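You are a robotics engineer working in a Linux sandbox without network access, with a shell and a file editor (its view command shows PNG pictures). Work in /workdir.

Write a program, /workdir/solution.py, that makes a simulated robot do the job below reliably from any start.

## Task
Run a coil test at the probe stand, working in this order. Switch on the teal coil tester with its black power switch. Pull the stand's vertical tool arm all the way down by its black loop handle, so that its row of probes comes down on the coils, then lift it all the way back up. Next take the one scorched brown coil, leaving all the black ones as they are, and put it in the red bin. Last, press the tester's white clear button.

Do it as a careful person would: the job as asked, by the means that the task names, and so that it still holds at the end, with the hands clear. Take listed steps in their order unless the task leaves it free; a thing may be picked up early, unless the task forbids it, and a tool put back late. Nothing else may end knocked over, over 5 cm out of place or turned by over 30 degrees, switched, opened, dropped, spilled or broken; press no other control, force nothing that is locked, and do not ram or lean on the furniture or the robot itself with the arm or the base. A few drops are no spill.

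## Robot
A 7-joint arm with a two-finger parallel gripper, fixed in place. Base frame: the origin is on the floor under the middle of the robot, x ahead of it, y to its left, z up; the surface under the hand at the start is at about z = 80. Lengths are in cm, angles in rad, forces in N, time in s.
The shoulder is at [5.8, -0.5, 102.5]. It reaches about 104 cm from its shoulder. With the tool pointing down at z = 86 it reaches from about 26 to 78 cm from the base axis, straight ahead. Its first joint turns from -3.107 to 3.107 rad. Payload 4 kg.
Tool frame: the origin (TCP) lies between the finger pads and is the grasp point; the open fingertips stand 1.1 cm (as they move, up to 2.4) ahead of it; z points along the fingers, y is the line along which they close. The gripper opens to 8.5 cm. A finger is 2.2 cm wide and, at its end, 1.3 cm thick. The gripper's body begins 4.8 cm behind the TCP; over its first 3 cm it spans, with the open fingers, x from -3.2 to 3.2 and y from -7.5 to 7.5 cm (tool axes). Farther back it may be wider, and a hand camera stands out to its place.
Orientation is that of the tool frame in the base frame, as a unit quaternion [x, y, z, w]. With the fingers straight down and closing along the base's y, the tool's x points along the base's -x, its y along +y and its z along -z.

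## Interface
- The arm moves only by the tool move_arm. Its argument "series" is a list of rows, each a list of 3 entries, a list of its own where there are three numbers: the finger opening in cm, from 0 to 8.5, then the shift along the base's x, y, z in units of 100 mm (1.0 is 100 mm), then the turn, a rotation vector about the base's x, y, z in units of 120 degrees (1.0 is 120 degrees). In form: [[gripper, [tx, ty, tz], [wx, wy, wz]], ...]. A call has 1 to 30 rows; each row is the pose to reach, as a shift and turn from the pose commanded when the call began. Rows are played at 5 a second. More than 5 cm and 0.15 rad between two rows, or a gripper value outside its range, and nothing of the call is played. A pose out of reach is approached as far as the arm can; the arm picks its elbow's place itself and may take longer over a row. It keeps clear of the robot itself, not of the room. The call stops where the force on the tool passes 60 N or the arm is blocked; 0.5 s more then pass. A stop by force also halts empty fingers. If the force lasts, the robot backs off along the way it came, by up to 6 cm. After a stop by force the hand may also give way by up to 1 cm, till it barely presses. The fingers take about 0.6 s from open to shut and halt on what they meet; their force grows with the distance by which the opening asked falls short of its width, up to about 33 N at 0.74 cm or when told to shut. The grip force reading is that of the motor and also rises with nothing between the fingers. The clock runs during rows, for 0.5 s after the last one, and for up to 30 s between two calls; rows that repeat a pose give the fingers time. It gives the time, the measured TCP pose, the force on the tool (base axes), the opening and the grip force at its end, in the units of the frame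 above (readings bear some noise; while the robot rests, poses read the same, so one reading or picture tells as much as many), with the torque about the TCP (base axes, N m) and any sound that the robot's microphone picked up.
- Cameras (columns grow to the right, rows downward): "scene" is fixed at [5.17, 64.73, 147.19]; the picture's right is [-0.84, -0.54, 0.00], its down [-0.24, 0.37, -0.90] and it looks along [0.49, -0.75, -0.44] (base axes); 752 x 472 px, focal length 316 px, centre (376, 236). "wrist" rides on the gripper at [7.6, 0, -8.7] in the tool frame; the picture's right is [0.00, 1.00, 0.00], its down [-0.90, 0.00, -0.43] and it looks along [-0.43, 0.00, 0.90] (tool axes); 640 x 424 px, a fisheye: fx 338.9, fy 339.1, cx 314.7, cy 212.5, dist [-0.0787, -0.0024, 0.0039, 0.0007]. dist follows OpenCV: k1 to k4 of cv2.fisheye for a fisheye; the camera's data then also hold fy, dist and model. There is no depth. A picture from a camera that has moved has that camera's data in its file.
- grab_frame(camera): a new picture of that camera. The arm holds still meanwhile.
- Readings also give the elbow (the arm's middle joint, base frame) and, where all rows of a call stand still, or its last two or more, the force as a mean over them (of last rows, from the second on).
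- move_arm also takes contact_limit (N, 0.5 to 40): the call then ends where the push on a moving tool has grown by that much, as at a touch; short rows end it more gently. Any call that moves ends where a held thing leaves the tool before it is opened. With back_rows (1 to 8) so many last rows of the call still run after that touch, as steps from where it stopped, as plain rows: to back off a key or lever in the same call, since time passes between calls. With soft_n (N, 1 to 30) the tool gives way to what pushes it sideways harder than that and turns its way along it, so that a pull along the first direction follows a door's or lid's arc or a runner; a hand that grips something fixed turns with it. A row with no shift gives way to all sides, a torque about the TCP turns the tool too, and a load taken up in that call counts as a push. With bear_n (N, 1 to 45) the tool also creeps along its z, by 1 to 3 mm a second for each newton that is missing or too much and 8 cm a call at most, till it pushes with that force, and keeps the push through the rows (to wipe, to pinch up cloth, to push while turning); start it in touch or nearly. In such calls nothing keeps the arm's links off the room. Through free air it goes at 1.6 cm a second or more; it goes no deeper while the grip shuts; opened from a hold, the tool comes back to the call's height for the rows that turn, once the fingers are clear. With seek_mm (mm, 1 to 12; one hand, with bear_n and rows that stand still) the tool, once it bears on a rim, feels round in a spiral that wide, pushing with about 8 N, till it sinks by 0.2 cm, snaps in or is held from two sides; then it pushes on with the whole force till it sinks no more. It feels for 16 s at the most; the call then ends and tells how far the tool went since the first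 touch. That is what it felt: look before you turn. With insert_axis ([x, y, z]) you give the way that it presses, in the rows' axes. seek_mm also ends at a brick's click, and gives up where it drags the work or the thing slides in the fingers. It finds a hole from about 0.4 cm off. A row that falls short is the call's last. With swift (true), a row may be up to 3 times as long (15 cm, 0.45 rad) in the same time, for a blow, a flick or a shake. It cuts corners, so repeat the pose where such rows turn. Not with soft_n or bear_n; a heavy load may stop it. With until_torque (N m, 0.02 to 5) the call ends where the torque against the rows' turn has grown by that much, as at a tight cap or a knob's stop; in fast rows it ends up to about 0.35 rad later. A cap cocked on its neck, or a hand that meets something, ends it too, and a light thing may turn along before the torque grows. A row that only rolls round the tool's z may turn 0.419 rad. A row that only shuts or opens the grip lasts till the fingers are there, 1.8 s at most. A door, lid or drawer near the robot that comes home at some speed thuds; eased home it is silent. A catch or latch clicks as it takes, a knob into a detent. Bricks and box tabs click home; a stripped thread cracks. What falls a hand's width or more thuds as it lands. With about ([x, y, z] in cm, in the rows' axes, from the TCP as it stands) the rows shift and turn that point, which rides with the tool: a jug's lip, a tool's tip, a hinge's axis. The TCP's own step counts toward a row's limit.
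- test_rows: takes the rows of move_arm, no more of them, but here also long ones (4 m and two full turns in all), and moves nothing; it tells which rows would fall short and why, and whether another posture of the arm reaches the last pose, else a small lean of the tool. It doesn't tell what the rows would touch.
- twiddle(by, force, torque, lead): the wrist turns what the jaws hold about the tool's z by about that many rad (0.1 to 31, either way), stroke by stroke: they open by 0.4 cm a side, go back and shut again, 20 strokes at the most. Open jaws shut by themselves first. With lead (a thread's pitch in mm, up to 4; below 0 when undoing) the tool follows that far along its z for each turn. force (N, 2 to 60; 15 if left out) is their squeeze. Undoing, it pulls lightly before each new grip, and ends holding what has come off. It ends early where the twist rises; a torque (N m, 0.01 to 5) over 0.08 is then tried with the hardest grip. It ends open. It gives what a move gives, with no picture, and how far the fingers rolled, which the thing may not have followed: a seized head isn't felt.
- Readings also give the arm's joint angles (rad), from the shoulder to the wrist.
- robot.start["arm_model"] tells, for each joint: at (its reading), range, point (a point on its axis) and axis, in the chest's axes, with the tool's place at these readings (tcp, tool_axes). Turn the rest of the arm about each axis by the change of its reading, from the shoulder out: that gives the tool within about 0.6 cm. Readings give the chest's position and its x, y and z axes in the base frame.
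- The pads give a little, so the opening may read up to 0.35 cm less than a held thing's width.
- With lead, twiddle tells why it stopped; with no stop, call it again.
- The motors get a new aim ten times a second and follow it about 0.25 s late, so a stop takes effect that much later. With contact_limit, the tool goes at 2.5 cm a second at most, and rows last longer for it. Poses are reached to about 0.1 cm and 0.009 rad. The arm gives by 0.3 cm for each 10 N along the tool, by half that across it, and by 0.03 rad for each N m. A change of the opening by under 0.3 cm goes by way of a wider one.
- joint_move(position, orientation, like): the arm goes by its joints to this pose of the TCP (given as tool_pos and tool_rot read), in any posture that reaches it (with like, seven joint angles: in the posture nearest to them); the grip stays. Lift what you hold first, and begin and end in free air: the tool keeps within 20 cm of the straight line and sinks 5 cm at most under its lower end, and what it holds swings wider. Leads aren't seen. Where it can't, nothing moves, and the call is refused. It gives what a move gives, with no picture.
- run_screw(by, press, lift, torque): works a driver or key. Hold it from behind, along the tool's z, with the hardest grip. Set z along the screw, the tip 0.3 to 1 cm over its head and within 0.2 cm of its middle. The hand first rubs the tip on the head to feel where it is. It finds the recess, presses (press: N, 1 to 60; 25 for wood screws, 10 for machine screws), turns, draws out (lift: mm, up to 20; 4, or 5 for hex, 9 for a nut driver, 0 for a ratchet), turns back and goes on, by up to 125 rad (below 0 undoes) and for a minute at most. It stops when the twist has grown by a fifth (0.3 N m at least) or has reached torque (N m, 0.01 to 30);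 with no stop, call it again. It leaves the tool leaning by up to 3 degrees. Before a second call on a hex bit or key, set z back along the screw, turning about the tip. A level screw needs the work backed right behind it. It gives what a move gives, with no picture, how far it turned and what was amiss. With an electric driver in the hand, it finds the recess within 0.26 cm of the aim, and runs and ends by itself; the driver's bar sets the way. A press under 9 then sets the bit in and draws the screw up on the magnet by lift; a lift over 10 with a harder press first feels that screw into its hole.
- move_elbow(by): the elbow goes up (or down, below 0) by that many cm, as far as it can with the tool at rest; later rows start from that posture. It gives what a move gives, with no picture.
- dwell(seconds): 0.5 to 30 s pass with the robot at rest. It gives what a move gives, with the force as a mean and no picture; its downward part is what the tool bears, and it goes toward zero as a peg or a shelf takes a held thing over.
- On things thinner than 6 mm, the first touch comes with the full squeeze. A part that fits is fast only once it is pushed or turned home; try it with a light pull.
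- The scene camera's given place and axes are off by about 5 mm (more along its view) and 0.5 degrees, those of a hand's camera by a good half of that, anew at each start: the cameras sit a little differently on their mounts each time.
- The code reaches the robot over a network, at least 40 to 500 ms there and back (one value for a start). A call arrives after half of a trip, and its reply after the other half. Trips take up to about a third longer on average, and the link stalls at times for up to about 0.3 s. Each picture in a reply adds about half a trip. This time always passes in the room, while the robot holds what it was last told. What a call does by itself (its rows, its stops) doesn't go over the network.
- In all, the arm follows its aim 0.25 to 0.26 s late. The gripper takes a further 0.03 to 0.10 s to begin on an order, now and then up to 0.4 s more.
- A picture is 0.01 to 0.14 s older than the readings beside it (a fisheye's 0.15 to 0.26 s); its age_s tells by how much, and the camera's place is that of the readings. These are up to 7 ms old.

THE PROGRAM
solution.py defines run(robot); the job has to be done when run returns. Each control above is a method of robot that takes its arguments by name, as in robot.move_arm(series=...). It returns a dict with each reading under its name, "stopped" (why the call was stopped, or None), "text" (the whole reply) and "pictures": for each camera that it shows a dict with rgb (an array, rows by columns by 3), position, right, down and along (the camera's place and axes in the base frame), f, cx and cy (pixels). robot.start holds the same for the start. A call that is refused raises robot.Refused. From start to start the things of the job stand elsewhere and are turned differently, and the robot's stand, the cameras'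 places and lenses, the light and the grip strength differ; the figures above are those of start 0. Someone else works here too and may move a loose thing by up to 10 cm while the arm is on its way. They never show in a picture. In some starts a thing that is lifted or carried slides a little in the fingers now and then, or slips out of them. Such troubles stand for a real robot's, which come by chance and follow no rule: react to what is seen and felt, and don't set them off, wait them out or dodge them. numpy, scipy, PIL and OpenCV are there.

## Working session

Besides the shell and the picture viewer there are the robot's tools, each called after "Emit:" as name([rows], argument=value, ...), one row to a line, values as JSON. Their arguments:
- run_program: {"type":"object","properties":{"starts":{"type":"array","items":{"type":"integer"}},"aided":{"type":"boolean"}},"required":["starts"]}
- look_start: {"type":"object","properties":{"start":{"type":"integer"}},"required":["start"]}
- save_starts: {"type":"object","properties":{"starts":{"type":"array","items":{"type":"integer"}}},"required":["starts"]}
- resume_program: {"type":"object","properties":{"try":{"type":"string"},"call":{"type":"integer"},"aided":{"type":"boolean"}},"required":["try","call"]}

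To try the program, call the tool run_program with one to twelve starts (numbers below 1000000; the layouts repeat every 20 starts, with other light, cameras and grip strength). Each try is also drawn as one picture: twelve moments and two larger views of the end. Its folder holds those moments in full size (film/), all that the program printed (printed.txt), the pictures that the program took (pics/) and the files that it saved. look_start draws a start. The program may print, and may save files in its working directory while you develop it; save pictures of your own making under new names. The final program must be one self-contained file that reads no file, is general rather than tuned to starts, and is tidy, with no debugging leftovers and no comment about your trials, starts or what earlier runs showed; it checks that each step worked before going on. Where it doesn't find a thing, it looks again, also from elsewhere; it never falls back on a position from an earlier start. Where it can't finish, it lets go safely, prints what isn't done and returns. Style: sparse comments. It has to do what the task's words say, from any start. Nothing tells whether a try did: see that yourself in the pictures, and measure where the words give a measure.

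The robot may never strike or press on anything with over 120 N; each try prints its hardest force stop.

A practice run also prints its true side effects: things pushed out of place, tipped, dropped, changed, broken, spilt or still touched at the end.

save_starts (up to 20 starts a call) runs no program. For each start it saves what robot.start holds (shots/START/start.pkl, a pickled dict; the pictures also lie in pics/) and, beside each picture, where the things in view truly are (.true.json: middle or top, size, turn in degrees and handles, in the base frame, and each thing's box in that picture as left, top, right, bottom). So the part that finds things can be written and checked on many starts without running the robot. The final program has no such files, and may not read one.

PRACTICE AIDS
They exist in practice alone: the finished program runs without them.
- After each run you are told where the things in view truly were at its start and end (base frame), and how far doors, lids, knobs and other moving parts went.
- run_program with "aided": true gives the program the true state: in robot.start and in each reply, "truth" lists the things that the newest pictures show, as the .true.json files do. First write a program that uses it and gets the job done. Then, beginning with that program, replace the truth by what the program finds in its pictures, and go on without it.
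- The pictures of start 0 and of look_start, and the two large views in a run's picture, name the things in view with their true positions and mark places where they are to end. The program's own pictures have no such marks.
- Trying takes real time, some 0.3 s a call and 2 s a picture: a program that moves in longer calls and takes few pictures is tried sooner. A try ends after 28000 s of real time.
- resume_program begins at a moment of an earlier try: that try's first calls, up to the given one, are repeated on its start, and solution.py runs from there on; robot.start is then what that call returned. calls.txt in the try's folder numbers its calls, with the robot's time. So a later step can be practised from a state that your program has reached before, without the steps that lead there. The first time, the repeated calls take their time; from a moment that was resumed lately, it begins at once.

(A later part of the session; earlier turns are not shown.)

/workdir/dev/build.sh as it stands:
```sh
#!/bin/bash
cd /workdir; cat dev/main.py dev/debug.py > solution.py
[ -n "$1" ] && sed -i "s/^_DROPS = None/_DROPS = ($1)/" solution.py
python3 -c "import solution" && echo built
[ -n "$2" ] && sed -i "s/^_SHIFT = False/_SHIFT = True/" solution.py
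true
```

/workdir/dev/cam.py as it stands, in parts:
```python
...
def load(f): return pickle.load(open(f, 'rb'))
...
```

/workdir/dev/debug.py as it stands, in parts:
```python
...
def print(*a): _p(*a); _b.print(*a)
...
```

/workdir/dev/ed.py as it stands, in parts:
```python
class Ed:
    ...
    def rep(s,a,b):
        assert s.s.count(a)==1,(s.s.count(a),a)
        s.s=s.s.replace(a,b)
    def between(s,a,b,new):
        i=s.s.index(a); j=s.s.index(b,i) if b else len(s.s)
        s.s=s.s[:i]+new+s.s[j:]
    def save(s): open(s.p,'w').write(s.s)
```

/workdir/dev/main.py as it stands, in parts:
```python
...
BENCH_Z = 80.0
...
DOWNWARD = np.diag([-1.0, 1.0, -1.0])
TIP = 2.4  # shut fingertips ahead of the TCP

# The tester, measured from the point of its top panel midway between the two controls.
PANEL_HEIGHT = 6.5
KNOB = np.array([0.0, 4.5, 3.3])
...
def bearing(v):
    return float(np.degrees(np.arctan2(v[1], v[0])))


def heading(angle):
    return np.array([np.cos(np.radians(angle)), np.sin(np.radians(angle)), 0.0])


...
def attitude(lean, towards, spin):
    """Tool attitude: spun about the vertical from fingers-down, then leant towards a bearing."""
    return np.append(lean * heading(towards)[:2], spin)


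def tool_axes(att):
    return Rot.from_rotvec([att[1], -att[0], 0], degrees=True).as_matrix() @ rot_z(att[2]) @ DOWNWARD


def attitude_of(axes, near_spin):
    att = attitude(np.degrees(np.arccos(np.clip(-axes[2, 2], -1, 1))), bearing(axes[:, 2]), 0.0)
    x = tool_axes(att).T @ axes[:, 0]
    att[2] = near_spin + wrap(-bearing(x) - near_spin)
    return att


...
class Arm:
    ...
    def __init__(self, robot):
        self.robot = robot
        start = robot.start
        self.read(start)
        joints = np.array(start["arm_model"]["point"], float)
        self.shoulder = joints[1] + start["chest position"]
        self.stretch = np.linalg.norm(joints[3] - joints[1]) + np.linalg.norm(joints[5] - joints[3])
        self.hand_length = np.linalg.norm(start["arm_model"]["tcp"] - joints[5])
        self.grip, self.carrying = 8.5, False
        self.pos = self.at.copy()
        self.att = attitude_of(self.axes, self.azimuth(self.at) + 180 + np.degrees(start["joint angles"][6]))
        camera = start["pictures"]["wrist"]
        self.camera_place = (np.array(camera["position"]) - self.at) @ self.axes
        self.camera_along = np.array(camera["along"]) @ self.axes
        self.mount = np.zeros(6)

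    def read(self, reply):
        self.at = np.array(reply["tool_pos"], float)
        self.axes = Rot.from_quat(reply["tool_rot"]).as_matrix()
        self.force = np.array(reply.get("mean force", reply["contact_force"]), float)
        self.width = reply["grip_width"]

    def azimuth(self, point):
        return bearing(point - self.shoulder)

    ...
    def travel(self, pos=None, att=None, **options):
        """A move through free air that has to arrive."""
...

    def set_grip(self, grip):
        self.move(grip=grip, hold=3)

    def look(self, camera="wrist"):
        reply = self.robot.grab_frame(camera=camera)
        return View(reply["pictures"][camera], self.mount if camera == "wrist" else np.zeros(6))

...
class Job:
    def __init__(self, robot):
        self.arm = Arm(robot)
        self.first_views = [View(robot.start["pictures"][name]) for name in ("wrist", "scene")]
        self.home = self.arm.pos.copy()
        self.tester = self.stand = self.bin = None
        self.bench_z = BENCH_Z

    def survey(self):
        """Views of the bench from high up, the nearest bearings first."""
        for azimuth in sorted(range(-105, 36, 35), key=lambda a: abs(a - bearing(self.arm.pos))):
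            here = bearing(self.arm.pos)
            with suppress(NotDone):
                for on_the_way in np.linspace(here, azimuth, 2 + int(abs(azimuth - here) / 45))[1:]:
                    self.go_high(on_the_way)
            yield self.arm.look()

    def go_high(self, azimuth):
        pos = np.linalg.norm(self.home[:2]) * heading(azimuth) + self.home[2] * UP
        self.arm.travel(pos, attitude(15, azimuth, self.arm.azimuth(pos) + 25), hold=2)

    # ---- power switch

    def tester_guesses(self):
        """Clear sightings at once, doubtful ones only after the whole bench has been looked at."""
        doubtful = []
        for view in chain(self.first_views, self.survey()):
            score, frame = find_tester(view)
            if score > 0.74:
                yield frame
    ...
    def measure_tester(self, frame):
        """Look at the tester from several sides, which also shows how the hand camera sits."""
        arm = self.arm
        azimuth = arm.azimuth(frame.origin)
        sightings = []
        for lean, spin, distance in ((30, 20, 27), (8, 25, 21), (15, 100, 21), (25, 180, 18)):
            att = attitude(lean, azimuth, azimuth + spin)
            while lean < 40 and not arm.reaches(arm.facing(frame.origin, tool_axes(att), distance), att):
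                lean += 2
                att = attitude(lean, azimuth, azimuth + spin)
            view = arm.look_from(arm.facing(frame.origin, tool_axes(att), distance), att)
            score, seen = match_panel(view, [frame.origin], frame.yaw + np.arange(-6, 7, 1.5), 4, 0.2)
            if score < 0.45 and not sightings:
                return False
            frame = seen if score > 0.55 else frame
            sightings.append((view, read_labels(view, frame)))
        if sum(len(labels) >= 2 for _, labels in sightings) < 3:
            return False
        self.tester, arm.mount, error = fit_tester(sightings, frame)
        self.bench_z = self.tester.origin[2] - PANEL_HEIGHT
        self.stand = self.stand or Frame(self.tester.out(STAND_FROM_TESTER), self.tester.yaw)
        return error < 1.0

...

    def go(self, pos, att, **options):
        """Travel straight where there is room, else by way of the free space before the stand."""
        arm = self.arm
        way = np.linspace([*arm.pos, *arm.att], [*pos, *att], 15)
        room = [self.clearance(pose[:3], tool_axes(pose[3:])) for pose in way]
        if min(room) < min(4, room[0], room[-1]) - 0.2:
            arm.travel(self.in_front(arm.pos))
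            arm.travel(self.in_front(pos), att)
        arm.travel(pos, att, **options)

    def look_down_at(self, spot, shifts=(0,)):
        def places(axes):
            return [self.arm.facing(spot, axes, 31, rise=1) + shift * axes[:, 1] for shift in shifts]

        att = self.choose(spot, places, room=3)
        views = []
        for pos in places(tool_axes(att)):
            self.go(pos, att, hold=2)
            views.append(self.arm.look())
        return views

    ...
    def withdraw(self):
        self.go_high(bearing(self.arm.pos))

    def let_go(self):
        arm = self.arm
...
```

```bash
cd /workdir && cat > dev/joints.py <<'E'
import sys,glob,re,numpy as np,ast
np.set_printoptions(precision=2,suppress=True,linewidth=200)
for pre in sys.argv[1:]:
  for d in sorted(glob.glob(f'runs/{pre}_*')):
    try: L=open(d+'/log.txt').read().split('\n')
    except Exception: continue
    Q=np.array([ast.literal_eval(re.search(r" q (\[[^\]]*\])",l).group(1)) for l in L if ' q [' in l])
    s=int(d.split('start')[1])
    print(d[5:].ljust(15),str(s%20).rjust(2),'first',Q[0],'min',Q.min(0),'max',Q.max(0),'|q6|min',abs(Q[:,5]).min())
E
python3 dev/joints.py 008 009 010
```

```text
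008_start10112  12 first [-0.57  0.12  0.35  2.11 -0.22  0.4  -2.53] min [-1.41  0.09 -0.29  0.97 -1.77  0.4  -2.53] max [0.6  0.98 2.22 2.11 0.28 1.86 0.48] |q6|min 0.4
008_start11214  14 first [-0.64 -0.08  0.32  1.24 -0.01  1.72 -2.7 ] min [-0.85 -0.13 -0.68  0.77 -1.85  0.33 -2.82] max [0.25 0.97 0.32 1.88 0.7  1.72 0.68] |q6|min 0.33
008_start1208    8 first [-0.8   0.24 -0.02  1.94 -0.06  0.43 -2.7 ] min [-1.42 -0.14 -0.58  0.89 -1.78  0.43 -2.8 ] max [0.01 0.95 0.87 1.94 0.59 1.72 0.52] |q6|min 0.43
008_start12319  19 first [ 0.12  0.02 -0.16  1.52  0.04  1.39  0.49] min [-0.65 -0.23 -0.47  0.73 -1.88  0.42 -2.95] max [1.13 1.1  1.05 2.01 0.47 1.74 0.56] |q6|min 0.42
008_start2313   13 first [-0.7   0.35  0.01  1.79 -0.06  0.48 -2.7 ] min [-1.57 -0.12 -0.59  0.62 -1.88  0.25 -2.75] max [-0.24  1.03  0.59  1.87  0.61  1.72  0.7 ] |q6|min 0.25
008_start3416   16 first [-0.67  0.35  0.05  1.79 -0.09  0.48 -2.67] min [-1.49 -0.12 -0.54  0.64 -1.88  0.34 -2.74] max [-0.3   1.02  0.7   1.88  0.55  1.71  0.65] |q6|min 0.34
008_start4517   17 first [-0.13  0.28  0.81  1.98 -0.6   0.5  -2.19] min [-1.11  0.04  0.09  1.   -1.86  0.5  -2.31] max [ 0.72  1.05  2.25  1.98 -0.1   1.86  0.4 ] |q6|min 0.5
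008_start5601    1 first [ 0.06  0.46  0.87  1.78 -0.77  0.64 -2.1 ] min [-0.4  -1.11  0.23  0.53 -0.77 -0.26 -2.99] max [2.39 1.06 2.75 2.06 0.65 1.76 0.2 ] |q6|min 0.08
008_start6704    4 first [-0.7   0.35  0.11  1.78 -0.15  0.49 -2.62] min [-1.41 -0.14 -0.46  0.65 -1.72  0.49 -2.83] max [0.04 1.06 0.98 1.96 0.48 1.73 0.44] |q6|min 0.49
008_start7805    5 first [ 0.16  0.22  0.12  1.97 -0.16  0.43 -2.6 ] min [-0.23 -0.77 -0.49  1.13 -0.85 -0.12 -3.01] max [ 2.82  0.69  2.84  2.13  0.46  1.75 -0.31] |q6|min 0.05
008_start8906    6 first [-0.72  0.23  0.2   1.96 -0.21  0.44 -2.55] min [-1.48 -0.17 -0.44  0.97 -1.68  0.44 -2.83] max [0.09 0.94 0.96 1.96 0.46 1.72 0.44] |q6|min 0.44
008_start9009    9 first [-0.52  0.34  0.27  1.81 -0.28  0.5  -2.5 ] min [-1.29 -0.16 -0.33  0.64 -1.84  0.5  -2.84] max [0.11 1.05 0.88 1.87 0.34 1.72 0.5 ] |q6|min 0.5
009_start300     0 first [-0.17  0.13 -0.32  2.1   0.06  0.39 -2.8 ] min [-0.71 -0.37 -0.88  0.97 -1.96  0.39 -2.95] max [1.25 0.87 1.2  2.16 0.86 1.74 0.64] |q6|min 0.39
009_start301     1 first [-0.41  0.39  0.22  1.74 -0.24  0.51 -2.54] min [-0.8  -0.18 -0.36  0.52 -2.09  0.32 -2.6 ] max [1.   1.16 2.3  2.   0.38 1.85 0.51] |q6|min 0.32
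009_start302     2 first [-0.75  0.34  0.05  1.79 -0.08  0.49 -2.68] min [-1.44 -0.13 -0.53  0.66 -1.69  0.49 -2.78] max [-0.07  1.04  0.8   1.79  0.56  1.72  0.45] |q6|min 0.49
009_start303     3 first [ 0.27  0.37  0.16  1.75 -0.18  0.5  -2.6 ] min [-0.85 -0.2  -0.42  0.58 -1.98  0.5  -2.9 ] max [1.1  1.1  1.07 1.98 0.42 1.78 0.56] |q6|min 0.5
009_start306     6 first [-0.6   0.23  0.32  1.96 -0.26  0.44 -2.52] min [-1.45 -0.2  -0.31  0.86 -1.72  0.44 -2.91] max [0.3  0.97 1.09 1.96 0.32 1.74 0.44] |q6|min 0.44
009_start307     7 first [-0.35  0.14  0.51  2.1  -0.3   0.42 -2.45] min [-0.87 -0.81 -0.18  0.96 -0.83 -0.03 -2.96] max [ 2.    0.69  2.64  2.1   0.51  1.75 -0.15] |q6|min 0.0
009_start310    10 first [-0.71  0.25  0.19  1.94 -0.19  0.44 -2.57] min [-1.52 -0.15 -0.44  0.85 -1.66  0.44 -2.82] max [0.08 0.94 0.96 1.94 0.44 1.72 0.42] |q6|min 0.44
009_start311    11 first [ 0.2   0.21  0.26  2.01 -0.24  0.41 -2.51] min [-1.01  0.01 -0.35  0.71 -1.82  0.41 -2.55] max [1.78 1.07 2.38 2.01 0.35 1.83 0.48] |q6|min 0.41
009_start314    14 first [-0.08  0.32 -0.17  1.84  0.08  0.46 -2.82] min [-0.74 -0.16 -0.66  0.77 -1.86  0.33 -2.82] max [0.62 0.98 0.64 1.89 0.69 1.72 0.67] |q6|min 0.33
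009_start315    15 first [0.31 0.06 0.01 1.48 0.04 1.4  0.46] min [-0.41 -0.23 -0.19  0.79 -1.85  0.48 -2.94] max [1.13 1.04 1.22 2.11 0.24 1.76 0.46] |q6|min 0.48
009_start318    18 first [ 0.99 -0.23  0.75  1.3   0.24  1.75 -2.95] min [-0.51 -0.88  0.08  0.87 -0.69 -0.31 -3.01] max [2.22 0.8  2.79 2.27 0.52 1.76 0.07] |q6|min 0.03
009_start319    19 first [-0.54 -0.09  0.31  1.25  0.    1.72 -2.7 ] min [-0.78 -0.16 -0.73  0.65 -1.89  0.42 -2.82] max [0.7  1.05 0.82 1.99 0.73 1.73 0.67] |q6|min 0.42
010_start400     0 first [ 0.64 -0.04  0.1   1.59  0.07  1.39  0.22] min [-0.04 -0.94 -0.34  0.97 -0.27 -0.26 -3.07] max [2.86 0.69 2.69 2.17 0.79 1.78 0.22] |q6|min 0.1
010_start401     1 first [-0.03  0.48  0.76  1.7  -0.69  0.64 -2.19] min [-0.46 -1.13  0.12  0.52 -0.69 -0.25 -3.01] max [2.38 1.05 2.7  2.09 0.63 1.77 0.12] |q6|min 0.08
010_start403     3 first [-0.43 -0.11  0.2   1.27  0.    1.72 -2.7 ] min [-0.76 -0.15 -0.65  0.74 -2.05  0.38 -2.83] max [0.68 1.   0.8  1.96 0.66 1.73 0.73] |q6|min 0.38
010_start404     4 first [-0.59  0.35  0.26  1.8  -0.27  0.49 -2.52] min [-1.36 -0.16 -0.34  0.65 -1.72  0.49 -2.83] max [0.17 1.07 1.11 2.04 0.36 1.73 0.4 ] |q6|min 0.49
010_start405     5 first [ 0.07  0.21 -0.    1.99 -0.05  0.42 -2.71] min [-0.34 -0.82 -0.63  1.13 -1.88  0.25 -3.03] max [2.8  0.73 2.75 2.14 0.59 1.77 0.53] |q6|min 0.25
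010_start408     8 first [ 1.55 -0.4   2.1   1.95 -2.41 -0.55 -0.25] min [ 0.27 -1.11  0.96  0.89 -2.72 -1.8  -0.25] max [ 2.   -0.35  2.17  1.95 -1.48 -0.32  2.46] |q6|min 0.32
010_start409     9 first [-0.61  0.35  0.14  1.78 -0.17  0.49 -2.6 ] min [-1.38 -0.13 -0.42  0.65 -1.86  0.44 -2.77] max [-0.05  1.04  0.77  1.88  0.44  1.72  0.58] |q6|min 0.44
010_start412    12 first [-0.73  0.13  0.16  2.1  -0.15  0.4  -2.59] min [-1.66  0.08 -0.48  0.28 -1.72  0.4  -2.59] max [0.7  1.19 2.21 2.1  0.45 1.83 0.51] |q6|min 0.4
010_start413    13 first [ 0.06 -0.14  0.38  1.28  0.06  1.72 -2.75] min [-1.19 -0.21 -0.09  0.65 -1.88  0.54 -2.92] max [0.41 1.08 1.07 1.89 0.21 1.74 0.46] |q6|min 0.54
010_start416    16 first [-0.35  0.38  0.48  1.78 -0.45  0.53 -2.37] min [-1.2  -0.22 -0.13  0.66 -1.87  0.53 -2.92] max [0.38 1.08 1.22 1.88 0.21 1.74 0.45] |q6|min 0.53
010_start417    17 first [-0.82  0.24 -0.04  1.96 -0.04  0.42 -2.71] min [-1.43 -0.12 -0.62  0.98 -1.76  0.42 -2.76] max [-0.11  0.91  0.88  1.96  0.62  1.74  0.51] |q6|min 0.42
010_start419    19 first [ 1.68  0.07  1.76  1.55 -0.11  1.4   0.84] min [ 0.29 -1.03  0.99  0.72 -1.32 -0.11 -3.  ] max [2.85 1.05 2.82 2.04 0.74 1.78 0.84] |q6|min 0.05
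```

```bash
cd /workdir && python3 - <<'E'
import json,glob,numpy as np
for i in range(20):
    f=glob.glob(f'shots/{i}/**/*scene*.true.json',recursive=True)
    T=json.load(open(f[0]))
    if i==0: print(json.dumps(T)[:1500])
    things=T if isinstance(T,list) else T.get('things',T)
    out=[]
    for t in things:
        if t['name'] in('coil part',): continue
        c=np.array(t.get('centre',t.get('top',[0,0,0])))
        out.append('%s r%.0f az%.0f'%(t['name'][:14],np.hypot(c[0]-5.8,c[1]+.5),np.degrees(np.arctan2(c[1]+.5,c[0]-5.8))))
    print(i,'; '.join(out))
E
```

```text
{"time_s": 0.0, "things": [{"name": "tester power switch", "centre": [61.2, 16.5, 88.1], "handles": [[61.2, 16.5, 88.6]], "moves": "turns", "axis": [0.0, 0.0, -1.0], "pivot": [61.2, 16.5, 86.5], "now": 0.0, "shut_open": [0.0, 90.0], "box": [299, 308, 310, 321]}, {"name": "vertical tool arm", "centre": [67.8, -17.9, 119.8], "handles": [[60.6, -17.8, 116.0]], "moves": "slides", "axis": [0.0, 0.0, -1.0], "now": 0.0, "shut_open": [0.0, 11.4], "box": [323, 60, 383, 217]}, {"name": "coil part", "centre": [67.8, -24.9, 94.2], "size": [4.6, 1.7, 6.7], "yaw": -90.0, "tilt": 13, "foot_top_z": [90.7, 97.6], "box": [362, 227, 374, 244]}, {"name": "reject bin", "centre": [33.9, -50.0, 82.5], "size": [10.0, 14.0, 5.0], "yaw": 78.0, "tilt": 0, "foot_top_z": [80.0, 85.0], "box": [450, 245, 493, 275]}, {"name": "tester clear button", "centre": [61.2, 7.5, 87.1], "handles": [[61.2, 7.5, 87.6]], "moves": "slides", "axis": [0.0, 0.0, -1.0], "now": -0.0, "shut_open": [0.0, 0.4], "box": [322, 298, 329, 304]}]}
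0 tester power s r58 az17; vertical tool  r64 az-16; reject bin r57 az-60; tester clear b r56 az8
1 tester power s r71 az-26; vertical tool  r74 az-54; reject bin r58 az-70; tester clear b r68 az-33
2 tester power s r67 az-38; vertical tool  r78 az-65; reject bin r63 az-79; tester clear b r67 az-46
3 tester power s r68 az15; vertical tool  r74 az-14; reject bin r69 az-57; tester clear b r66 az7
4 tester power s r67 az-38; vertical tool  r78 az-65; reject bin r37 az-64; tester clear b r67 az-46
5 tester power s r57 az12; vertical tool  r66 az-20; reject bin r54 az-55; tester clear b r55 az3
6 tester power s r62 az-42; vertical tool  r75 az-70; reject bin r49 az-66; tester clear b r62 az-51
7 tester power s r57 az-37; vertical tool  r69 az-68; reject bin r41 az-59; tester clear b r57 az-46; second test pr r66 az-58; third test pro r67 az-62; fourth test pr r67 az-64; fifth test pro r69 az-67; sixth test pro r70 az-68; seventh test p r71 az-71; eighth test pr r72 az-73; ninth test pro r74 az-76
8 tester power s r62 az-38; vertical tool  r73 az-66; reject bin r59 az-83; tester clear b r62 az-46
9 tester power s r68 az-34; vertical tool  r77 az-61; reject bin r63 az-80; tester clear b r67 az-42
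10 tester power s r62 az-42; vertical tool  r75 az-70; reject bin r58 az-88; tester clear b r62 az-51
11 tester power s r61 az7; vertical tool  r72 az-22; reject bin r71 az-64; tester clear b r60 az-2
12 tester power s r57 az-42; vertical tool  r71 az-72; reject bin r40 az-86; tester clear b r57 az-51; third test pro r68 az-66; fourth test pr r69 az-67; fifth test pro r71 az-71; sixth test pro r72 az-72; seventh test p r74 az-75; eighth test pr r75 az-76
13 tester power s r68 az-34; vertical tool  r77 az-61; reject bin r51 az-62; tester clear b r67 az-42
14 tester power s r66 az10; vertical tool  r75 az-17; reject bin r43 az13; tester clear b r65 az3
15 tester power s r66 az10; vertical tool  r75 az-17; reject bin r39 az-10; tester clear b r65 az3
16 tester power s r68 az-34; vertical tool  r77 az-61; reject bin r43 az-80; tester clear b r67 az-42
17 tester power s r62 az-38; vertical tool  r73 az-66; reject bin r54 az-91; tester clear b r62 az-46
18 tester power s r61 az-23; vertical tool  r64 az-55; reject bin r58 az-94; tester clear b r58 az-31
19 tester power s r62 az11; vertical tool  r71 az-18; reject bin r75 az-53; tester clear b r60 az3
```

```bash
cd /workdir && for d in 010_start400 008_start5601 008_start9009; do echo == $d; grep ' q \[' runs/$d/log.txt | sed -E 's/F \[[^]]*\] //' | awk 'NR<16 || (NR>15 && NR<45 && NR%6==0) || NR>44' | cut -c1-140; done
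```

```text
== 010_start400
1 t4.8 20 [38.28, 16.63, 114.99] [ 12.   3. 224.] w 8.53 q [0.64, -0.04, 0.1, 1.59, 0.07, 1.39, 0.22] 
2 t9.4 20 [46.7, 10.27, 103.01] [24.  5. 87.] w 8.53 q [0.4, 0.01, 0.14, 2.0, 0.02, 0.7, -1.9] 
3 t11.9 10 [50.01, 7.74, 98.19] [29.  6. 32.] w 8.53 q [0.36, 0.1, 0.23, 2.13, -0.16, 0.39, -2.59] 
5 t13.9 6 [58.97, 10.49, 96.45] [ 8.  2. 37.] w 8.53 q [0.38, 0.52, 0.3, 1.46, -0.18, 1.05, -2.53] 
7 t17.4 13 [59.21, 9.8, 96.54] [ 15.   3. 112.] w 8.53 q [0.18, 0.44, 0.0, 1.59, -0.01, 0.85, -1.35] 
9 t21.1 14 [58.51, 11.34, 93.44] [ 25.   5. 192.] w 8.53 q [-0.04, 0.42, -0.34, 1.85, 0.34, 0.47, -0.3] 
11 t23.5 7 [60.48, 16.35, 95.62] [  6.   2. 179.] w 2.95 q [0.12, 0.63, -0.31, 1.3, 0.21, 1.13, -0.46] 
13 t24.6 1 [60.48, 16.34, 95.64] [  6.   2. 179.] w 2.33 q [0.12, 0.63, -0.31, 1.3, 0.21, 1.13, -0.46] 
14 t27.1 6 [61.01, 16.36, 90.57] [  6.   2. 179.] w 2.33 q [0.13, 0.69, -0.29, 1.36, 0.23, 1.01, -0.47] 
15 t28.7 4 [61.02, 16.43, 90.54] [  6.   1. 179.] w 0.98 q [0.13, 0.69, -0.29, 1.36, 0.23, 1.02, -0.47] 
16 t34.2 25 [61.07, 16.45, 90.56] [ 4.  1. 90.] w 1.08 q [0.36, 0.69, 0.12, 1.33, -0.09, 1.05, -1.8] STOP stopped in row 25: the torque grew
17 t35.8 4 [61.05, 16.46, 90.57] [ 5.  1. 89.] w 1.74 q [0.37, 0.68, 0.13, 1.35, -0.09, 1.03, -1.81] 
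18 t36.9 3 [60.61, 16.3, 94.62] [ 5.  1. 89.] w 1.74 q [0.37, 0.63, 0.14, 1.31, -0.08, 1.12, -1.81] 
20 t38.9 3 [54.63, 16.36, 98.6] [20.  6. 89.] w 1.74 q [0.44, 0.3, 0.14, 1.77, -0.05, 0.7, -1.87] 
21 t42.2 10 [54.95, 7.33, 104.21] [25.  4. 36.] w 8.51 q [0.45, 0.17, 0.37, 1.79, -0.13, 0.75, -2.53] 
27 t51.4 4 [54.32, -17.65, 119.45] [61. -1. 89.] w 4.54 q [1.02, -0.51, 1.16, 1.98, 0.51, 0.35, -1.61] 
34 t65.9 5 [60.51, -17.82, 104.96] [61. -1. 89.] w 1.76 q [1.7, -0.45, 2.06, 2.16, 0.55, -0.23, -1.57]  heard: thud
40 t78.3 5 [60.5, -17.82, 114.54] [61. -1. 89.] w 1.76 q [1.39, -0.45, 1.59, 1.97, 0.51, 0.14, -1.6] 
46 t87.7 4 [60.47, -17.8, 116.1] [61. -1. 90.] w 4.51 q [1.36, -0.45, 1.54, 1.94, 0.49, 0.2, -1.58] 
56 t104.0 4 [59.83, -26.7, 103.08] [50. -1. -2.] w 2.58 q [1.67, -0.54, 2.1, 1.88, -0.12, 0.22, -2.37] 
61 t109.6 4 [66.02, -26.86, 97.85] [50. -1. -1.] w 0.68 q [1.94, -0.67, 2.31, 1.78, -0.1, 0.12, -2.38] 
62 t111.6 7 [65.37, -26.91, 101.23] [50. -1. -2.] w 0.68 q [1.9, -0.6, 2.29, 1.76, -0.12, 0.2, -2.4] 
64 t115.1 3 [49.72, -26.7, 101.91] [50. -2. -2.] w 0.0 q [1.23, -0.55, 1.8, 2.12, -0.11, 0.2, -2.26] STOP test drop
65 t116.7 5 [46.63, -26.6, 104.48] [50. -2. -2.] w 0.0 q [1.02, -0.54, 1.62, 2.12, -0.07, 0.3, -2.3] 
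66 t120.0 14 [33.79, -49.72, 101.67] [  0.  -0. -42.] w 0.0 q [1.75, -0.71, 2.49, 1.04, 0.41, 1.5, -3.02] 
68 t123.1 11 [51.03, -22.37, 101.6] [  0.  -0. -12.] w 0.0 q [2.3, -0.53, 2.58, 1.33, 0.28, 1.36, -3.07] 
70 t124.7 5 [49.28, -31.28, 101.67] [  0.  -0. -12.] w 0.0 q [2.18, -0.6, 2.59, 1.2, 0.3, 1.41, -2.9] 
72 t129.0 18 [48.23, -32.63, 90.6] [  0.   0. 102.] w 2.87 q [1.94, -0.84, 2.17, 1.42, 0.7, 1.25, -1.19] 
74 t130.5 4 [48.35, -32.64, 86.02] [  0.   0. 102.] w 2.87 q [1.95, -0.9, 2.2, 1.48, 0.75, 1.16, -1.23] 
76 t132.9 9 [48.22, -32.8, 83.04] [  0.   0. 102.] w 2.91 q [1.95, -0.94, 2.23, 1.5, 0.79, 1.1, -1.26] STOP stopped in row 9: the force on t
77 t133.7 1 [48.31, -32.82, 83.16] [  0.   0. 102.] w 2.87 q [1.96, -0.94, 2.23, 1.5, 0.79, 1.1, -1.25] 
78 t135.4 4 [48.32, -32.81, 83.16] [  0.   0. 102.] w 0.61 q [1.96, -0.94, 2.23, 1.5, 0.79, 1.1, -1.25] 
79 t137.4 7 [47.61, -32.83, 86.58] [  0.   0. 102.] w 0.61 q [1.92, -0.88, 2.19, 1.49, 0.75, 1.16, -1.23] 
80 t139.4 7 [45.2, -32.67, 102.1] [  0.   0. 102.] w 0.61 q [1.85, -0.69, 2.06, 1.3, 0.59, 1.49, -1.09] 
81 t143.9 20 [34.74, -50.45, 101.58] [  0.   0. -41.] w 0.61 q [1.84, -0.72, 2.66, 0.97, 0.3, 1.51, -2.94] 
82 t144.9 2 [34.76, -50.42, 101.61] [  0.   0. -41.] w 0.61 q [1.84, -0.72, 2.66, 0.98, 0.3, 1.51, -2.94] 
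84 t147.0 6 [34.02, -49.91, 94.01] [ -0.   0. -11.] w 0.61 q [1.77, -0.76, 2.58, 1.19, 0.4, 1.3, -2.5] 
86 t151.3 9 [34.01, -49.83, 85.89] [ -0.   0. -11.] w 0.61 q [1.77, -0.84, 2.62, 1.31, 0.44, 1.11, -2.54] 
88 t153.2 4 [34.01, -49.84, 85.92] [ -0.   0. -11.] w 2.62 q [1.77, -0.84, 2.62, 1.31, 0.44, 1.11, -2.54] 
89 t154.5 4 [34.06, -49.88, 93.89] [ -0.   0. -11.] w 2.62 q [1.77, -0.76, 2.58, 1.19, 0.4, 1.3, -2.5] 
90 t156.5 7 [34.34, -50.62, 101.66] [ -0.  -0. -41.] w 2.62 q [1.84, -0.71, 2.69, 0.98, 0.29, 1.5, -2.93] 
92 t161.0 18 [54.95, 7.29, 104.12] [25.  5. 36.] w 8.51 q [2.44, -0.25, 2.18, 1.8, 0.29, 0.77, -2.88] 
94 t163.2 4 [61.13, 7.46, 95.22] [ 5.  1. 33.] w 0.03 q [2.81, -0.7, 2.37, 1.36, 0.52, 1.19, -3.04] 
95 t164.6 4 [61.08, 7.47, 91.19] [ 0. -0. 33.] w 0.03 q [2.86, -0.79, 2.42, 1.32, 0.52, 1.23, -3.04] 
96 t167.2 10 [61.07, 7.43, 89.72] [ 0. -0. 33.] w 0.03 q [2.86, -0.8, 2.42, 1.34, 0.54, 1.19, -3.05] 
97 t168.3 3 [61.07, 7.46, 89.65] [ 0. -0. 33.] w 0.03 q [2.86, -0.8, 2.42, 1.34, 0.54, 1.19, -3.05]  heard: click
98 t169.5 3 [61.06, 7.43, 89.56] [ 0. -0. 33.] w 0.03 q [2.86, -0.81, 2.42, 1.34, 0.54, 1.19, -3.05] 
99 t170.6 3 [61.06, 7.43, 89.55] [ 0. -0. 33.] w 0.03 q [2.86, -0.8, 2.42, 1.34, 0.54, 1.19, -3.05] 
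100 t172.0 4 [61.06, 7.45, 92.15] [ 0. -0. 33.] w 0.03 q [2.86, -0.78, 2.4, 1.31, 0.52, 1.25, -3.04] 
101 t174.5 6 [54.93, 7.29, 104.26] [24.  5. 37.] w 8.51 q [2.42, -0.26, 2.15, 1.8, 0.31, 0.78, -2.88] 
103 t177.1 10 [37.3, 4.91, 126.94] [15.  2. 35.] w 8.51 q [2.14, 0.25, 2.44, 1.3, -0.27, 1.78, -2.33] 
== 008_start5601
1 t3.9 13 [55.37, -29.38, 98.36] [ 26. -15.  -9.] w 8.52 q [0.06, 0.46, 0.87, 1.78, -0.77, 0.64, -2.1] 
3 t6.4 6 [62.97, -34.42, 96.57] [ 7. -4. -4.] w 8.52 q [-0.25, 0.91, 0.83, 0.88, -0.67, 1.43, -2.35] 
5 t10.1 13 [62.77, -35.27, 96.6] [13. -7. 71.] w 8.52 q [-0.3, 0.78, 0.59, 1.08, -0.5, 1.15, -1.06] 
7 t14.3 14 [63.76, -33.46, 93.52] [ 22. -12. 151.] w 8.52 q [-0.4, 0.66, 0.23, 1.39, -0.25, 0.68, 0.2] 
9 t17.0 7 [68.49, -31.29, 95.49] [  5.  -3. 135.] w 2.97 q [-0.38, 0.99, 0.32, 0.56, -0.28, 1.5, -0.24] 
11 t18.3 1 [68.49, -31.29, 95.5] [  5.  -3. 135.] w 2.36 q [-0.38, 0.99, 0.32, 0.56, -0.28, 1.5, -0.24] 
12 t20.9 6 [69.07, -31.5, 90.48] [  5.  -3. 135.] w 2.36 q [-0.38, 1.03, 0.32, 0.65, -0.28, 1.38, -0.22] 
13 t22.6 4 [69.0, -31.58, 90.53] [  5.  -3. 135.] w 1.02 q [-0.37, 1.03, 0.32, 0.64, -0.27, 1.39, -0.23] 
14 t28.2 25 [68.93, -31.59, 90.54] [ 4. -2. 45.] w 1.08 q [-0.32, 1.06, 0.55, 0.61, -0.48, 1.46, -1.73] STOP stopped in row 25: the torque g
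15 t30.3 4 [68.93, -31.59, 90.55] [ 4. -2. 45.] w 1.7 q [-0.32, 1.06, 0.55, 0.61, -0.48, 1.46, -1.73] 
16 t31.6 3 [68.54, -31.39, 94.39] [ 4. -3. 45.] w 1.7 q [-0.34, 1.04, 0.55, 0.53, -0.47, 1.55, -1.75] 
18 t33.4 3 [64.25, -26.97, 98.4] [18. -9. 45.] w 1.7 q [-0.11, 0.64, 0.58, 1.31, -0.44, 0.96, -1.63] 
19 t36.0 10 [58.02, -34.11, 104.0] [ 21. -13.  -6.] w 8.53 q [-0.1, 0.54, 0.82, 1.39, -0.57, 0.97, -2.26] 
21 t39.3 12 [34.9, -42.94, 117.99] [ 40. -41. -46.] w 8.53 q [-0.04, -0.2, 0.94, 1.99, -0.19, 0.29, -2.73] 
23 t43.1 15 [34.72, -45.74, 120.92] [ 42. -43.  44.] w 8.53 q [0.35, -0.36, 1.2, 1.91, 0.47, 0.33, -1.72] 
28 t52.0 4 [44.52, -55.41, 116.0] [ 42. -43.  45.] w 1.76 q [1.32, -0.42, 2.14, 1.69, 0.64, 0.19, -1.86] 
34 t65.0 5 [44.55, -55.46, 104.59] [ 43. -44.  45.] w 1.76 q [1.7, -0.46, 2.71, 1.89, 0.54, -0.24, -1.8] 
40 t78.0 5 [44.5, -55.42, 114.48] [ 42. -43.  45.] w 1.76 q [1.36, -0.42, 2.21, 1.72, 0.61, 0.14, -1.83] 
46 t87.8 4 [44.42, -55.37, 116.03] [ 42. -43.  44.] w 4.46 q [1.31, -0.42, 2.13, 1.69, 0.64, 0.2, -1.87] 
56 t105.9 4 [37.74, -61.24, 102.99] [ 34. -36. -46.] w 2.64 q [1.42, -0.58, 2.46, 1.64, -0.02, 0.22, -2.65] 
61 t111.5 4 [42.06, -65.78, 97.71] [ 34. -36. -46.] w 0.7 q [1.59, -0.74, 2.59, 1.5, 0.01, 0.18, -2.67] 
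62 t113.5 7 [41.46, -65.16, 101.12] [ 34. -36. -46.] w 0.66 q [1.58, -0.68, 2.58, 1.48, -0.01, 0.25, -2.67] 
63 t115.8 8 [27.56, -51.12, 101.95] [ 34. -36. -46.] w 0.66 q [0.83, -0.47, 2.0, 2.06, -0.1, 0.1, -2.46] 
64 t118.5 10 [25.68, -56.37, 101.49] [ -0.  -0. -52.] w 0.66 q [1.67, -0.78, 2.63, 0.88, 0.36, 1.56, -2.96] 
66 t120.5 4 [25.07, -57.32, 95.97] [ -0.   0. -51.] w 0.66 q [1.64, -0.82, 2.62, 0.98, 0.38, 1.43, -2.96] 
68 t125.0 9 [25.19, -57.31, 87.85] [ -0.   0. -51.] w 0.66 q [1.64, -0.88, 2.67, 1.12, 0.39, 1.23, -2.98] 
70 t127.2 4 [25.2, -57.31, 87.84] [ -0.   0. -51.] w 2.69 q [1.64, -0.88, 2.67, 1.12, 0.39, 1.23, -2.98] 
71 t128.6 4 [25.2, -57.31, 96.02] [ -0.   0. -51.] w 2.69 q [1.64, -0.82, 2.62, 0.98, 0.38, 1.43, -2.96] 
72 t130.1 4 [26.06, -55.56, 101.44] [ -1.  -0. -51.] w 2.69 q [1.66, -0.76, 2.6, 0.92, 0.37, 1.54, -2.97] 
74 t134.1 12 [57.97, -34.27, 103.96] [ 21. -13.  -7.] w 8.52 q [2.08, -0.54, 2.42, 1.39, 0.47, 0.92, -2.97] 
76 t135.9 4 [62.69, -37.85, 95.1] [ 4. -3. -9.] w 0.01 q [2.34, -1.0, 2.5, 0.68, 0.55, 1.49, -2.88] 
77 t137.5 4 [62.73, -37.81, 90.94] [-0. -0. -9.] w 0.01 q [2.38, -1.11, 2.51, 0.56, 0.56, 1.57, -2.85] 
78 t140.3 10 [62.74, -37.81, 89.65] [-0. -0. -9.] w 0.01 q [2.37, -1.11, 2.51, 0.6, 0.57, 1.53, -2.87]  heard: click
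79 t141.6 3 [62.75, -37.81, 89.57] [-0. -0. -9.] w 0.01 q [2.37, -1.11, 2.51, 0.6, 0.57, 1.53, -2.87] 
80 t142.8 3 [62.74, -37.81, 89.57] [-0. -0. -9.] w 0.01 q [2.37, -1.11, 2.51, 0.6, 0.57, 1.53, -2.87] 
81 t144.0 3 [62.79, -37.72, 92.04] [-0. -0. -9.] w 0.01 q [2.39, -1.1, 2.5, 0.53, 0.57, 1.6, -2.85] 
82 t146.1 6 [58.08, -34.03, 104.14] [ 21. -13.  -6.] w 8.51 q [2.07, -0.54, 2.4, 1.39, 0.5, 0.93, -2.99] 
84 t149.3 12 [32.5, -19.11, 127.1] [ 12.  -8. -11.] w 8.51 q [1.56, 0.17, 2.51, 1.27, -0.19, 1.76, -2.46] 
== 008_start9009
1 t3.6 13 [48.45, -36.34, 98.19] [ 23. -18. -18.] w 8.5 q [-0.52, 0.34, 0.27, 1.81, -0.28, 0.5, -2.5] 
3 t6.0 6 [55.83, -40.83, 96.33] [  6.  -5. -14.] w 8.5 q [-0.57, 0.77, 0.27, 1.0, -0.2, 1.25, -2.58] 
5 t9.9 13 [55.82, -41.49, 96.55] [12. -9. 61.] w 8.5 q [-0.7, 0.69, -0.0, 1.16, -0.0, 1.04, -1.37] 
7 t14.0 14 [56.39, -40.27, 93.53] [ 20. -16. 141.] w 8.5 q [-0.87, 0.64, -0.32, 1.47, 0.34, 0.64, -0.25] 
9 t16.6 6 [61.55, -38.28, 95.37] [  5.  -3. 135.] w 3.05 q [-0.71, 0.92, -0.33, 0.74, 0.27, 1.4, -0.3] 
11 t18.0 1 [61.54, -38.28, 95.38] [  5.  -3. 135.] w 2.38 q [-0.71, 0.92, -0.33, 0.74, 0.27, 1.4, -0.3] 
12 t20.7 6 [61.95, -38.64, 90.47] [  5.  -3. 135.] w 2.38 q [-0.72, 0.96, -0.32, 0.82, 0.27, 1.29, -0.31] 
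13 t22.4 4 [61.95, -38.65, 90.51] [  5.  -3. 135.] w 0.98 q [-0.72, 0.96, -0.32, 0.82, 0.28, 1.29, -0.31] 
14 t28.1 25 [61.85, -38.6, 90.46] [ 4. -3. 45.] w 1.08 q [-0.59, 0.96, 0.03, 0.79, -0.02, 1.31, -1.75] STOP stopped in row 25: the torque gr
15 t29.6 4 [61.85, -38.59, 90.47] [ 4. -4. 44.] w 1.77 q [-0.59, 0.95, 0.04, 0.81, -0.02, 1.3, -1.77] 
16 t30.9 3 [61.55, -38.29, 94.48] [ 4. -4. 44.] w 1.77 q [-0.58, 0.92, 0.04, 0.75, -0.02, 1.39, -1.76] 
18 t32.7 3 [57.24, -34.12, 98.38] [ 17. -12.  44.] w 1.77 q [-0.57, 0.53, 0.03, 1.41, -0.02, 0.84, -1.77] 
19 t35.6 11 [51.63, -39.88, 104.02] [ 20. -16. -14.] w 8.52 q [-0.55, 0.42, 0.27, 1.44, -0.2, 0.86, -2.52] 
21 t38.8 11 [27.87, -50.36, 117.98] [ 41. -42. -47.] w 8.52 q [-1.07, 0.04, 0.42, 1.87, -1.1, 0.66, -1.76] 
23 t42.9 15 [27.73, -53.1, 120.94] [ 42. -43.  44.] w 8.52 q [-1.12, 0.08, 0.41, 1.76, -1.12, 0.73, -0.21] 
28 t53.1 4 [37.4, -62.69, 115.94] [ 43. -43.  45.] w 1.78 q [-1.1, 0.38, 0.28, 1.54, -1.24, 0.58, -0.18] 
34 t66.4 5 [37.39, -62.68, 104.55] [ 43. -44.  45.] w 1.78 q [-1.18, 0.51, 0.18, 1.74, -1.83, 0.53, 0.49] 
40 t79.7 5 [37.38, -62.65, 114.7] [ 42. -43.  45.] w 1.78 q [-1.11, 0.39, 0.27, 1.56, -1.29, 0.57, -0.13] 
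46 t89.8 4 [37.35, -62.53, 116.0] [ 43. -43.  44.] w 4.49 q [-1.09, 0.38, 0.29, 1.54, -1.24, 0.58, -0.19] 
56 t108.6 4 [30.41, -68.41, 102.91] [ 35. -36. -46.] w 2.55 q [-1.15, 0.63, 0.47, 1.45, -1.31, 0.77, -1.65] 
61 t114.7 4 [34.92, -72.87, 97.75] [ 35. -36. -46.] w 0.69 q [-1.13, 0.8, 0.44, 1.3, -1.37, 0.71, -1.67] 
62 t116.8 7 [34.45, -72.39, 101.06] [ 35. -36. -46.] w 0.69 q [-1.12, 0.76, 0.47, 1.28, -1.3, 0.76, -1.75] 
63 t119.1 8 [20.55, -58.13, 101.95] [ 35. -36. -46.] w 0.69 q [-1.29, 0.42, 0.46, 1.84, -1.39, 0.82, -1.29] 
64 t122.1 11 [16.26, -61.59, 101.49] [  0.  -5. -61.] w 0.66 q [-1.07, 0.82, 0.88, 0.91, -0.62, 1.54, -2.49] 
66 t124.6 4 [15.56, -64.38, 96.16] [  0.  -5. -61.] w 0.66 q [-1.12, 0.91, 0.85, 0.89, -0.66, 1.46, -2.46] 
68 t129.7 9 [15.45, -64.46, 88.1] [  1.  -5. -61.] w 0.66 q [-1.09, 0.98, 0.82, 1.04, -0.7, 1.28, -2.4] 
70 t132.3 4 [15.45, -64.46, 88.1] [  1.  -5. -61.] w 2.7 q [-1.09, 0.98, 0.82, 1.04, -0.7, 1.28, -2.4] 
71 t133.9 4 [15.35, -64.53, 96.2] [  0.  -5. -61.] w 2.7 q [-1.12, 0.91, 0.84, 0.88, -0.65, 1.46, -2.46] 
72 t135.4 4 [16.56, -61.35, 101.49] [  1.  -5. -61.] w 2.7 q [-1.06, 0.81, 0.87, 0.92, -0.61, 1.53, -2.49] 
74 t139.7 13 [51.77, -39.77, 104.02] [ 20. -16. -15.] w 8.51 q [-0.25, 0.48, 0.76, 1.45, -0.52, 0.93, -2.29] 
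76 t141.6 4 [55.64, -45.02, 95.05] [  4.  -4. -18.] w 0.0 q [-0.51, 0.94, 0.7, 0.78, -0.56, 1.46, -2.47] 
77 t143.1 4 [55.53, -45.06, 90.93] [ -0.  -0. -18.] w 0.0 q [-0.55, 1.05, 0.68, 0.68, -0.57, 1.54, -2.5] 
78 t145.9 10 [55.61, -45.03, 89.61] [  0.  -0. -18.] w 0.0 q [-0.54, 1.05, 0.68, 0.7, -0.57, 1.5, -2.49]  heard: click
79 t147.3 3 [55.61, -45.03, 89.58] [  0.  -0. -18.] w 0.0 q [-0.54, 1.05, 0.68, 0.71, -0.57, 1.5, -2.49] 
80 t148.6 3 [55.6, -45.03, 89.58] [  0.  -0. -18.] w 0.0 q [-0.54, 1.05, 0.68, 0.71, -0.57, 1.5, -2.49] 
81 t149.9 3 [55.66, -45.05, 91.94] [ -0.  -0. -18.] w 0.0 q [-0.56, 1.04, 0.68, 0.64, -0.57, 1.57, -2.51] 
82 t151.9 6 [51.75, -39.92, 104.04] [ 19. -16. -15.] w 8.53 q [-0.26, 0.49, 0.75, 1.45, -0.51, 0.93, -2.3] 
84 t155.1 11 [29.88, -22.92, 126.87] [ 12. -10. -19.] w 8.53 q [0.11, -0.16, 0.7, 1.28, 0.13, 1.72, -2.84] 
```

Emit:
save_starts(starts=[408,514,518,5601,400,419,511,7805,307,318])

```text
shots/408: start.pkl, pics/000_scene.true.json, pics/000_wrist.true.json
shots/514: start.pkl, pics/000_scene.true.json, pics/000_wrist.true.json
shots/518: start.pkl, pics/000_scene.true.json, pics/000_wrist.true.json
shots/5601: start.pkl, pics/000_scene.true.json, pics/000_wrist.true.json
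shots/400: start.pkl, pics/000_scene.true.json, pics/000_wrist.true.json
shots/419: start.pkl, pics/000_scene.true.json, pics/000_wrist.true.json
shots/511: start.pkl, pics/000_scene.true.json, pics/000_wrist.true.json
shots/7805: start.pkl, pics/000_scene.true.json, pics/000_wrist.true.json
shots/307: start.pkl, pics/000_scene.true.json, pics/000_wrist.true.json
shots/318: start.pkl, pics/000_scene.true.json, pics/000_wrist.true.json
```

```bash
cd /workdir && python3 - <<'E'
import pickle,glob,numpy as np
np.set_printoptions(precision=2,suppress=True,linewidth=200)
for i in [408, 514, 518, 5601, 400, 419, 511, 7805, 307, 318]:
    s=pickle.load(open(f'shots/{i}/start.pkl','rb'))
    print(i,np.array(s['tool_pos']),np.array(s['tool_rot']),np.array(s['joint angles']), s['chest position'], s['arm_model']['point'][1])
E
```

```text
408 [ -5.67 -37.14 126.87] [ 0.  1. -0. -0.] [ 1.04 -0.27  2.86  0.83 -3.06 -2.05  1.87] [-0.01, 0.0, 102.48] [6.46, -0.27, 0.0]
514 [ 34.48  15.01 126.98] [0. 1. 0. 0.] [ 0.17  0.11 -0.38  1.02  0.04  2.02  2.61] [-0.01, -0.02, 102.48] [6.09, -0.53, 0.0]
518 [ 37.64  -0.2  126.96] [0. 1. 0. 0.] [ 1.99 -0.27  1.55  1.08  0.3   2.05  2.84] [-0.0, 0.02, 102.48] [6.49, 0.22, 0.0]
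5601 [ 37.51  -2.82 127.02] [0. 1. 0. 0.] [ 0.86  0.1   1.13  1.07 -0.1   2.02 -2.91] [0.01, 0.01, 102.48] [6.41, -0.35, 0.0]
400 [ 29.81  22.95 126.98] [0. 1. 0. 0.] [ 0.78  0.11  0.02  1.01 -0.    2.02  2.38] [0.01, -0.0, 102.48] [6.38, -0.38, 0.0]
419 [ 37.56   1.68 127.02] [0. 1. 0. 0.] [ 2.04 -0.26  1.54  1.08  0.3   2.05  2.78] [-0.0, 0.01, 102.48] [6.48, 0.24, 0.0]
511 [ 33.57  16.97 126.99] [0. 1. 0. 0.] [ 0.47  0.1  -0.1   1.02  0.01  2.02  2.58] [-0.0, 0.01, 102.47] [6.24, -0.48, 0.0]
7805 [ 33.66 -16.75 127.  ] [0. 1. 0. 0.] [-0.17  0.09  0.45  1.04 -0.04  2.02 -2.54] [0.0, 0.02, 102.48] [5.91, -0.53, 0.0]
307 [ 33.72 -16.68 127.01] [0. 1. 0. 0.] [-0.16  0.09  0.46  1.04 -0.04  2.02 -2.54] [0.01, 0.0, 102.49] [5.92, -0.53, 0.0]
318 [ 37.48  -3.09 127.03] [0. 1. 0. 0.] [ 0.85  0.1   1.13  1.07 -0.1   2.02 -2.9 ] [0.0, -0.01, 102.48] [6.4, -0.36, 0.0]
```

```bash
cd /workdir && cp dev/main.py dev/main_v4.py && cat dev/ed.py && python3 - <<'E'
import sys; sys.path.insert(0,'dev')
from ed import Ed
e=Ed('dev/main.py')
e.rep('''TIP = 2.4  # shut fingertips ahead of the TCP
''','''TIP = 2.4  # shut fingertips ahead of the TCP
FREE_AIR = (42.0, 47.0)  # out from the shoulder and up from the bench
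PLAIN_POSTURE = (10, 0, 58, 0, 98)  # joints two to six with the hand there
''')
e.rep('''        start = robot.start
        self.read(start)
''','''        start = robot.start
''')
e.rep('''        self.pos = self.at.copy()
        self.att = attitude_of(self.axes, self.azimuth(self.at) + 180 + np.degrees(start["joint angles"][6]))
''','''        self.start_from(start)
''')
e.rep('''    def azimuth(self, point):
''','''    def start_from(self, reply):
        self.read(reply)
        self.pos = self.at.copy()
        self.att = attitude_of(self.axes, self.azimuth(self.at) + 180 + np.degrees(reply["joint angles"][6]))

    def azimuth(self, point):
''')
e.rep('''    def set_grip(self, grip):
''','''    def swing(self, pos, att):
        """A move by the joints, for free air only, into a posture far from their limits."""
        azimuth = self.azimuth(pos)
        like = np.radians([azimuth, *PLAIN_POSTURE, att[2] - azimuth - 180])
        with suppress(self.robot.Refused):
            self.start_from(self.robot.joint_move(position=pos.tolist(), like=like.tolist(),
                                                  orientation=Rot.from_matrix(tool_axes(att)).as_quat().tolist()))
        self.travel(pos, att)

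    def set_grip(self, grip):
''')
e.rep('''        self.home = self.arm.pos.copy()
''','')
e.between('''    def survey(self):''','''    # ---- power switch''','''    def high_pose(self, azimuth):
        pos = np.append(self.arm.shoulder[:2], BENCH_Z + FREE_AIR[1]) + FREE_AIR[0] * heading(azimuth)
        return pos, attitude(15, azimuth, azimuth + 25)

    def go_high(self, azimuth):
        """Rise into the free air and swing round to a bearing there, which also untwists the arm."""
        arm = self.arm
        here = arm.azimuth(arm.pos)
        if arm.pos[2] < BENCH_Z + FREE_AIR[1] - 3:
            self.route(*self.high_pose(here))
        for on_the_way in np.linspace(here, azimuth, 2 + int(abs(azimuth - here) / 60))[1:]:
            arm.swing(*self.high_pose(on_the_way))

    def survey(self):
        """Views of the bench from high up, the nearest bearings first."""
        for azimuth in sorted(range(-105, 36, 35), key=lambda a: abs(a - self.arm.azimuth(self.arm.pos))):
            with suppress(NotDone):
                self.go_high(azimuth)
            yield self.arm.look()

''')
e.rep('''        azimuth = arm.azimuth(frame.origin)
        sightings = []
''','''        azimuth = arm.azimuth(frame.origin)
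        self.go_high(azimuth)
        sightings = []
''')
e.rep('''    def go(self, pos, att, **options):
        """Travel straight''','''    def route(self, pos, att, **options):
        """Travel straight''')
e.rep('''    def look_down_at(self''','''    def go(self, pos, att, **options):
        """Take the route to a pose; an arm that can't follow it is untwisted and tries again."""
        try:
            self.route(pos, att, **options)
        except NotDone:
            self.go_high(self.arm.azimuth(pos))
            self.route(pos, att, **options)

    def look_down_at(self''')
e.rep('''        arm = self.arm
        for force in (6, 8, 10):
''','''        arm = self.arm
        self.go_high(arm.azimuth(self.tester.origin))
        for force in (6, 8, 10):
''')
e.rep('''        self.go_high(bearing(self.arm.pos))

    def let_go''','''        self.route(*self.high_pose(self.arm.azimuth(self.arm.pos)))

    def let_go''')
e.save()
E
diff dev/main_v4.py dev/main.py; dev/build.sh
```

```text
class Ed:
    def __init__(s,p): s.p=p; s.s=open(p).read()
    def rep(s,a,b):
        assert s.s.count(a)==1,(s.s.count(a),a)
        s.s=s.s.replace(a,b)
    def between(s,a,b,new):
        i=s.s.index(a); j=s.s.index(b,i) if b else len(s.s)
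        s.s=s.s[:i]+new+s.s[j:]
    def save(s): open(s.p,'w').write(s.s)
17a18,19
> FREE_AIR = (42.0, 47.0)  # out from the shoulder and up from the bench
> PLAIN_POSTURE = (10, 0, 58, 0, 98)  # joints two to six with the hand there
427d428
<         self.read(start)
433,434c434
<         self.pos = self.at.copy()
<         self.att = attitude_of(self.axes, self.azimuth(self.at) + 180 + np.degrees(start["joint angles"][6]))
---
>         self.start_from(start)
445a446,450
>     def start_from(self, reply):
>         self.read(reply)
>         self.pos = self.at.copy()
>         self.att = attitude_of(self.axes, self.azimuth(self.at) + 180 + np.degrees(reply["joint angles"][6]))
> 
510a516,524
>     def swing(self, pos, att):
>         """A move by the joints, for free air only, into a posture far from their limits."""
>         azimuth = self.azimuth(pos)
>         like = np.radians([azimuth, *PLAIN_POSTURE, att[2] - azimuth - 180])
>         with suppress(self.robot.Refused):
>             self.start_from(self.robot.joint_move(position=pos.tolist(), like=like.tolist(),
>                                                   orientation=Rot.from_matrix(tool_axes(att)).as_quat().tolist()))
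>         self.travel(pos, att)
> 
533d546
<         self.home = self.arm.pos.copy()
536a550,562
>     def high_pose(self, azimuth):
>         pos = np.append(self.arm.shoulder[:2], BENCH_Z + FREE_AIR[1]) + FREE_AIR[0] * heading(azimuth)
>         return pos, attitude(15, azimuth, azimuth + 25)
> 
>     def go_high(self, azimuth):
>         """Rise into the free air and swing round to a bearing there, which also untwists the arm."""
>         arm = self.arm
>         here = arm.azimuth(arm.pos)
>         if arm.pos[2] < BENCH_Z + FREE_AIR[1] - 3:
>             self.route(*self.high_pose(here))
>         for on_the_way in np.linspace(here, azimuth, 2 + int(abs(azimuth - here) / 60))[1:]:
>             arm.swing(*self.high_pose(on_the_way))
> 
539,540c565
<         for azimuth in sorted(range(-105, 36, 35), key=lambda a: abs(a - bearing(self.arm.pos))):
<             here = bearing(self.arm.pos)
---
>         for azimuth in sorted(range(-105, 36, 35), key=lambda a: abs(a - self.arm.azimuth(self.arm.pos))):
542,543c567
<                 for on_the_way in np.linspace(here, azimuth, 2 + int(abs(azimuth - here) / 45))[1:]:
<                     self.go_high(on_the_way)
---
>                 self.go_high(azimuth)
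546,549d569
<     def go_high(self, azimuth):
<         pos = np.linalg.norm(self.home[:2]) * heading(azimuth) + self.home[2] * UP
<         self.arm.travel(pos, attitude(15, azimuth, self.arm.azimuth(pos) + 25), hold=2)
< 
566a587
>         self.go_high(azimuth)
712c733
<     def go(self, pos, att, **options):
---
>     def route(self, pos, att, **options):
721a743,750
>     def go(self, pos, att, **options):
>         """Take the route to a pose; an arm that can't follow it is untwisted and tries again."""
>         try:
>             self.route(pos, att, **options)
>         except NotDone:
>             self.go_high(self.arm.azimuth(pos))
>             self.route(pos, att, **options)
> 
895a925
>         self.go_high(arm.azimuth(self.tester.origin))
916c946
<         self.go_high(bearing(self.arm.pos))
---
>         self.route(*self.high_pose(self.arm.azimuth(self.arm.pos)))
built
```

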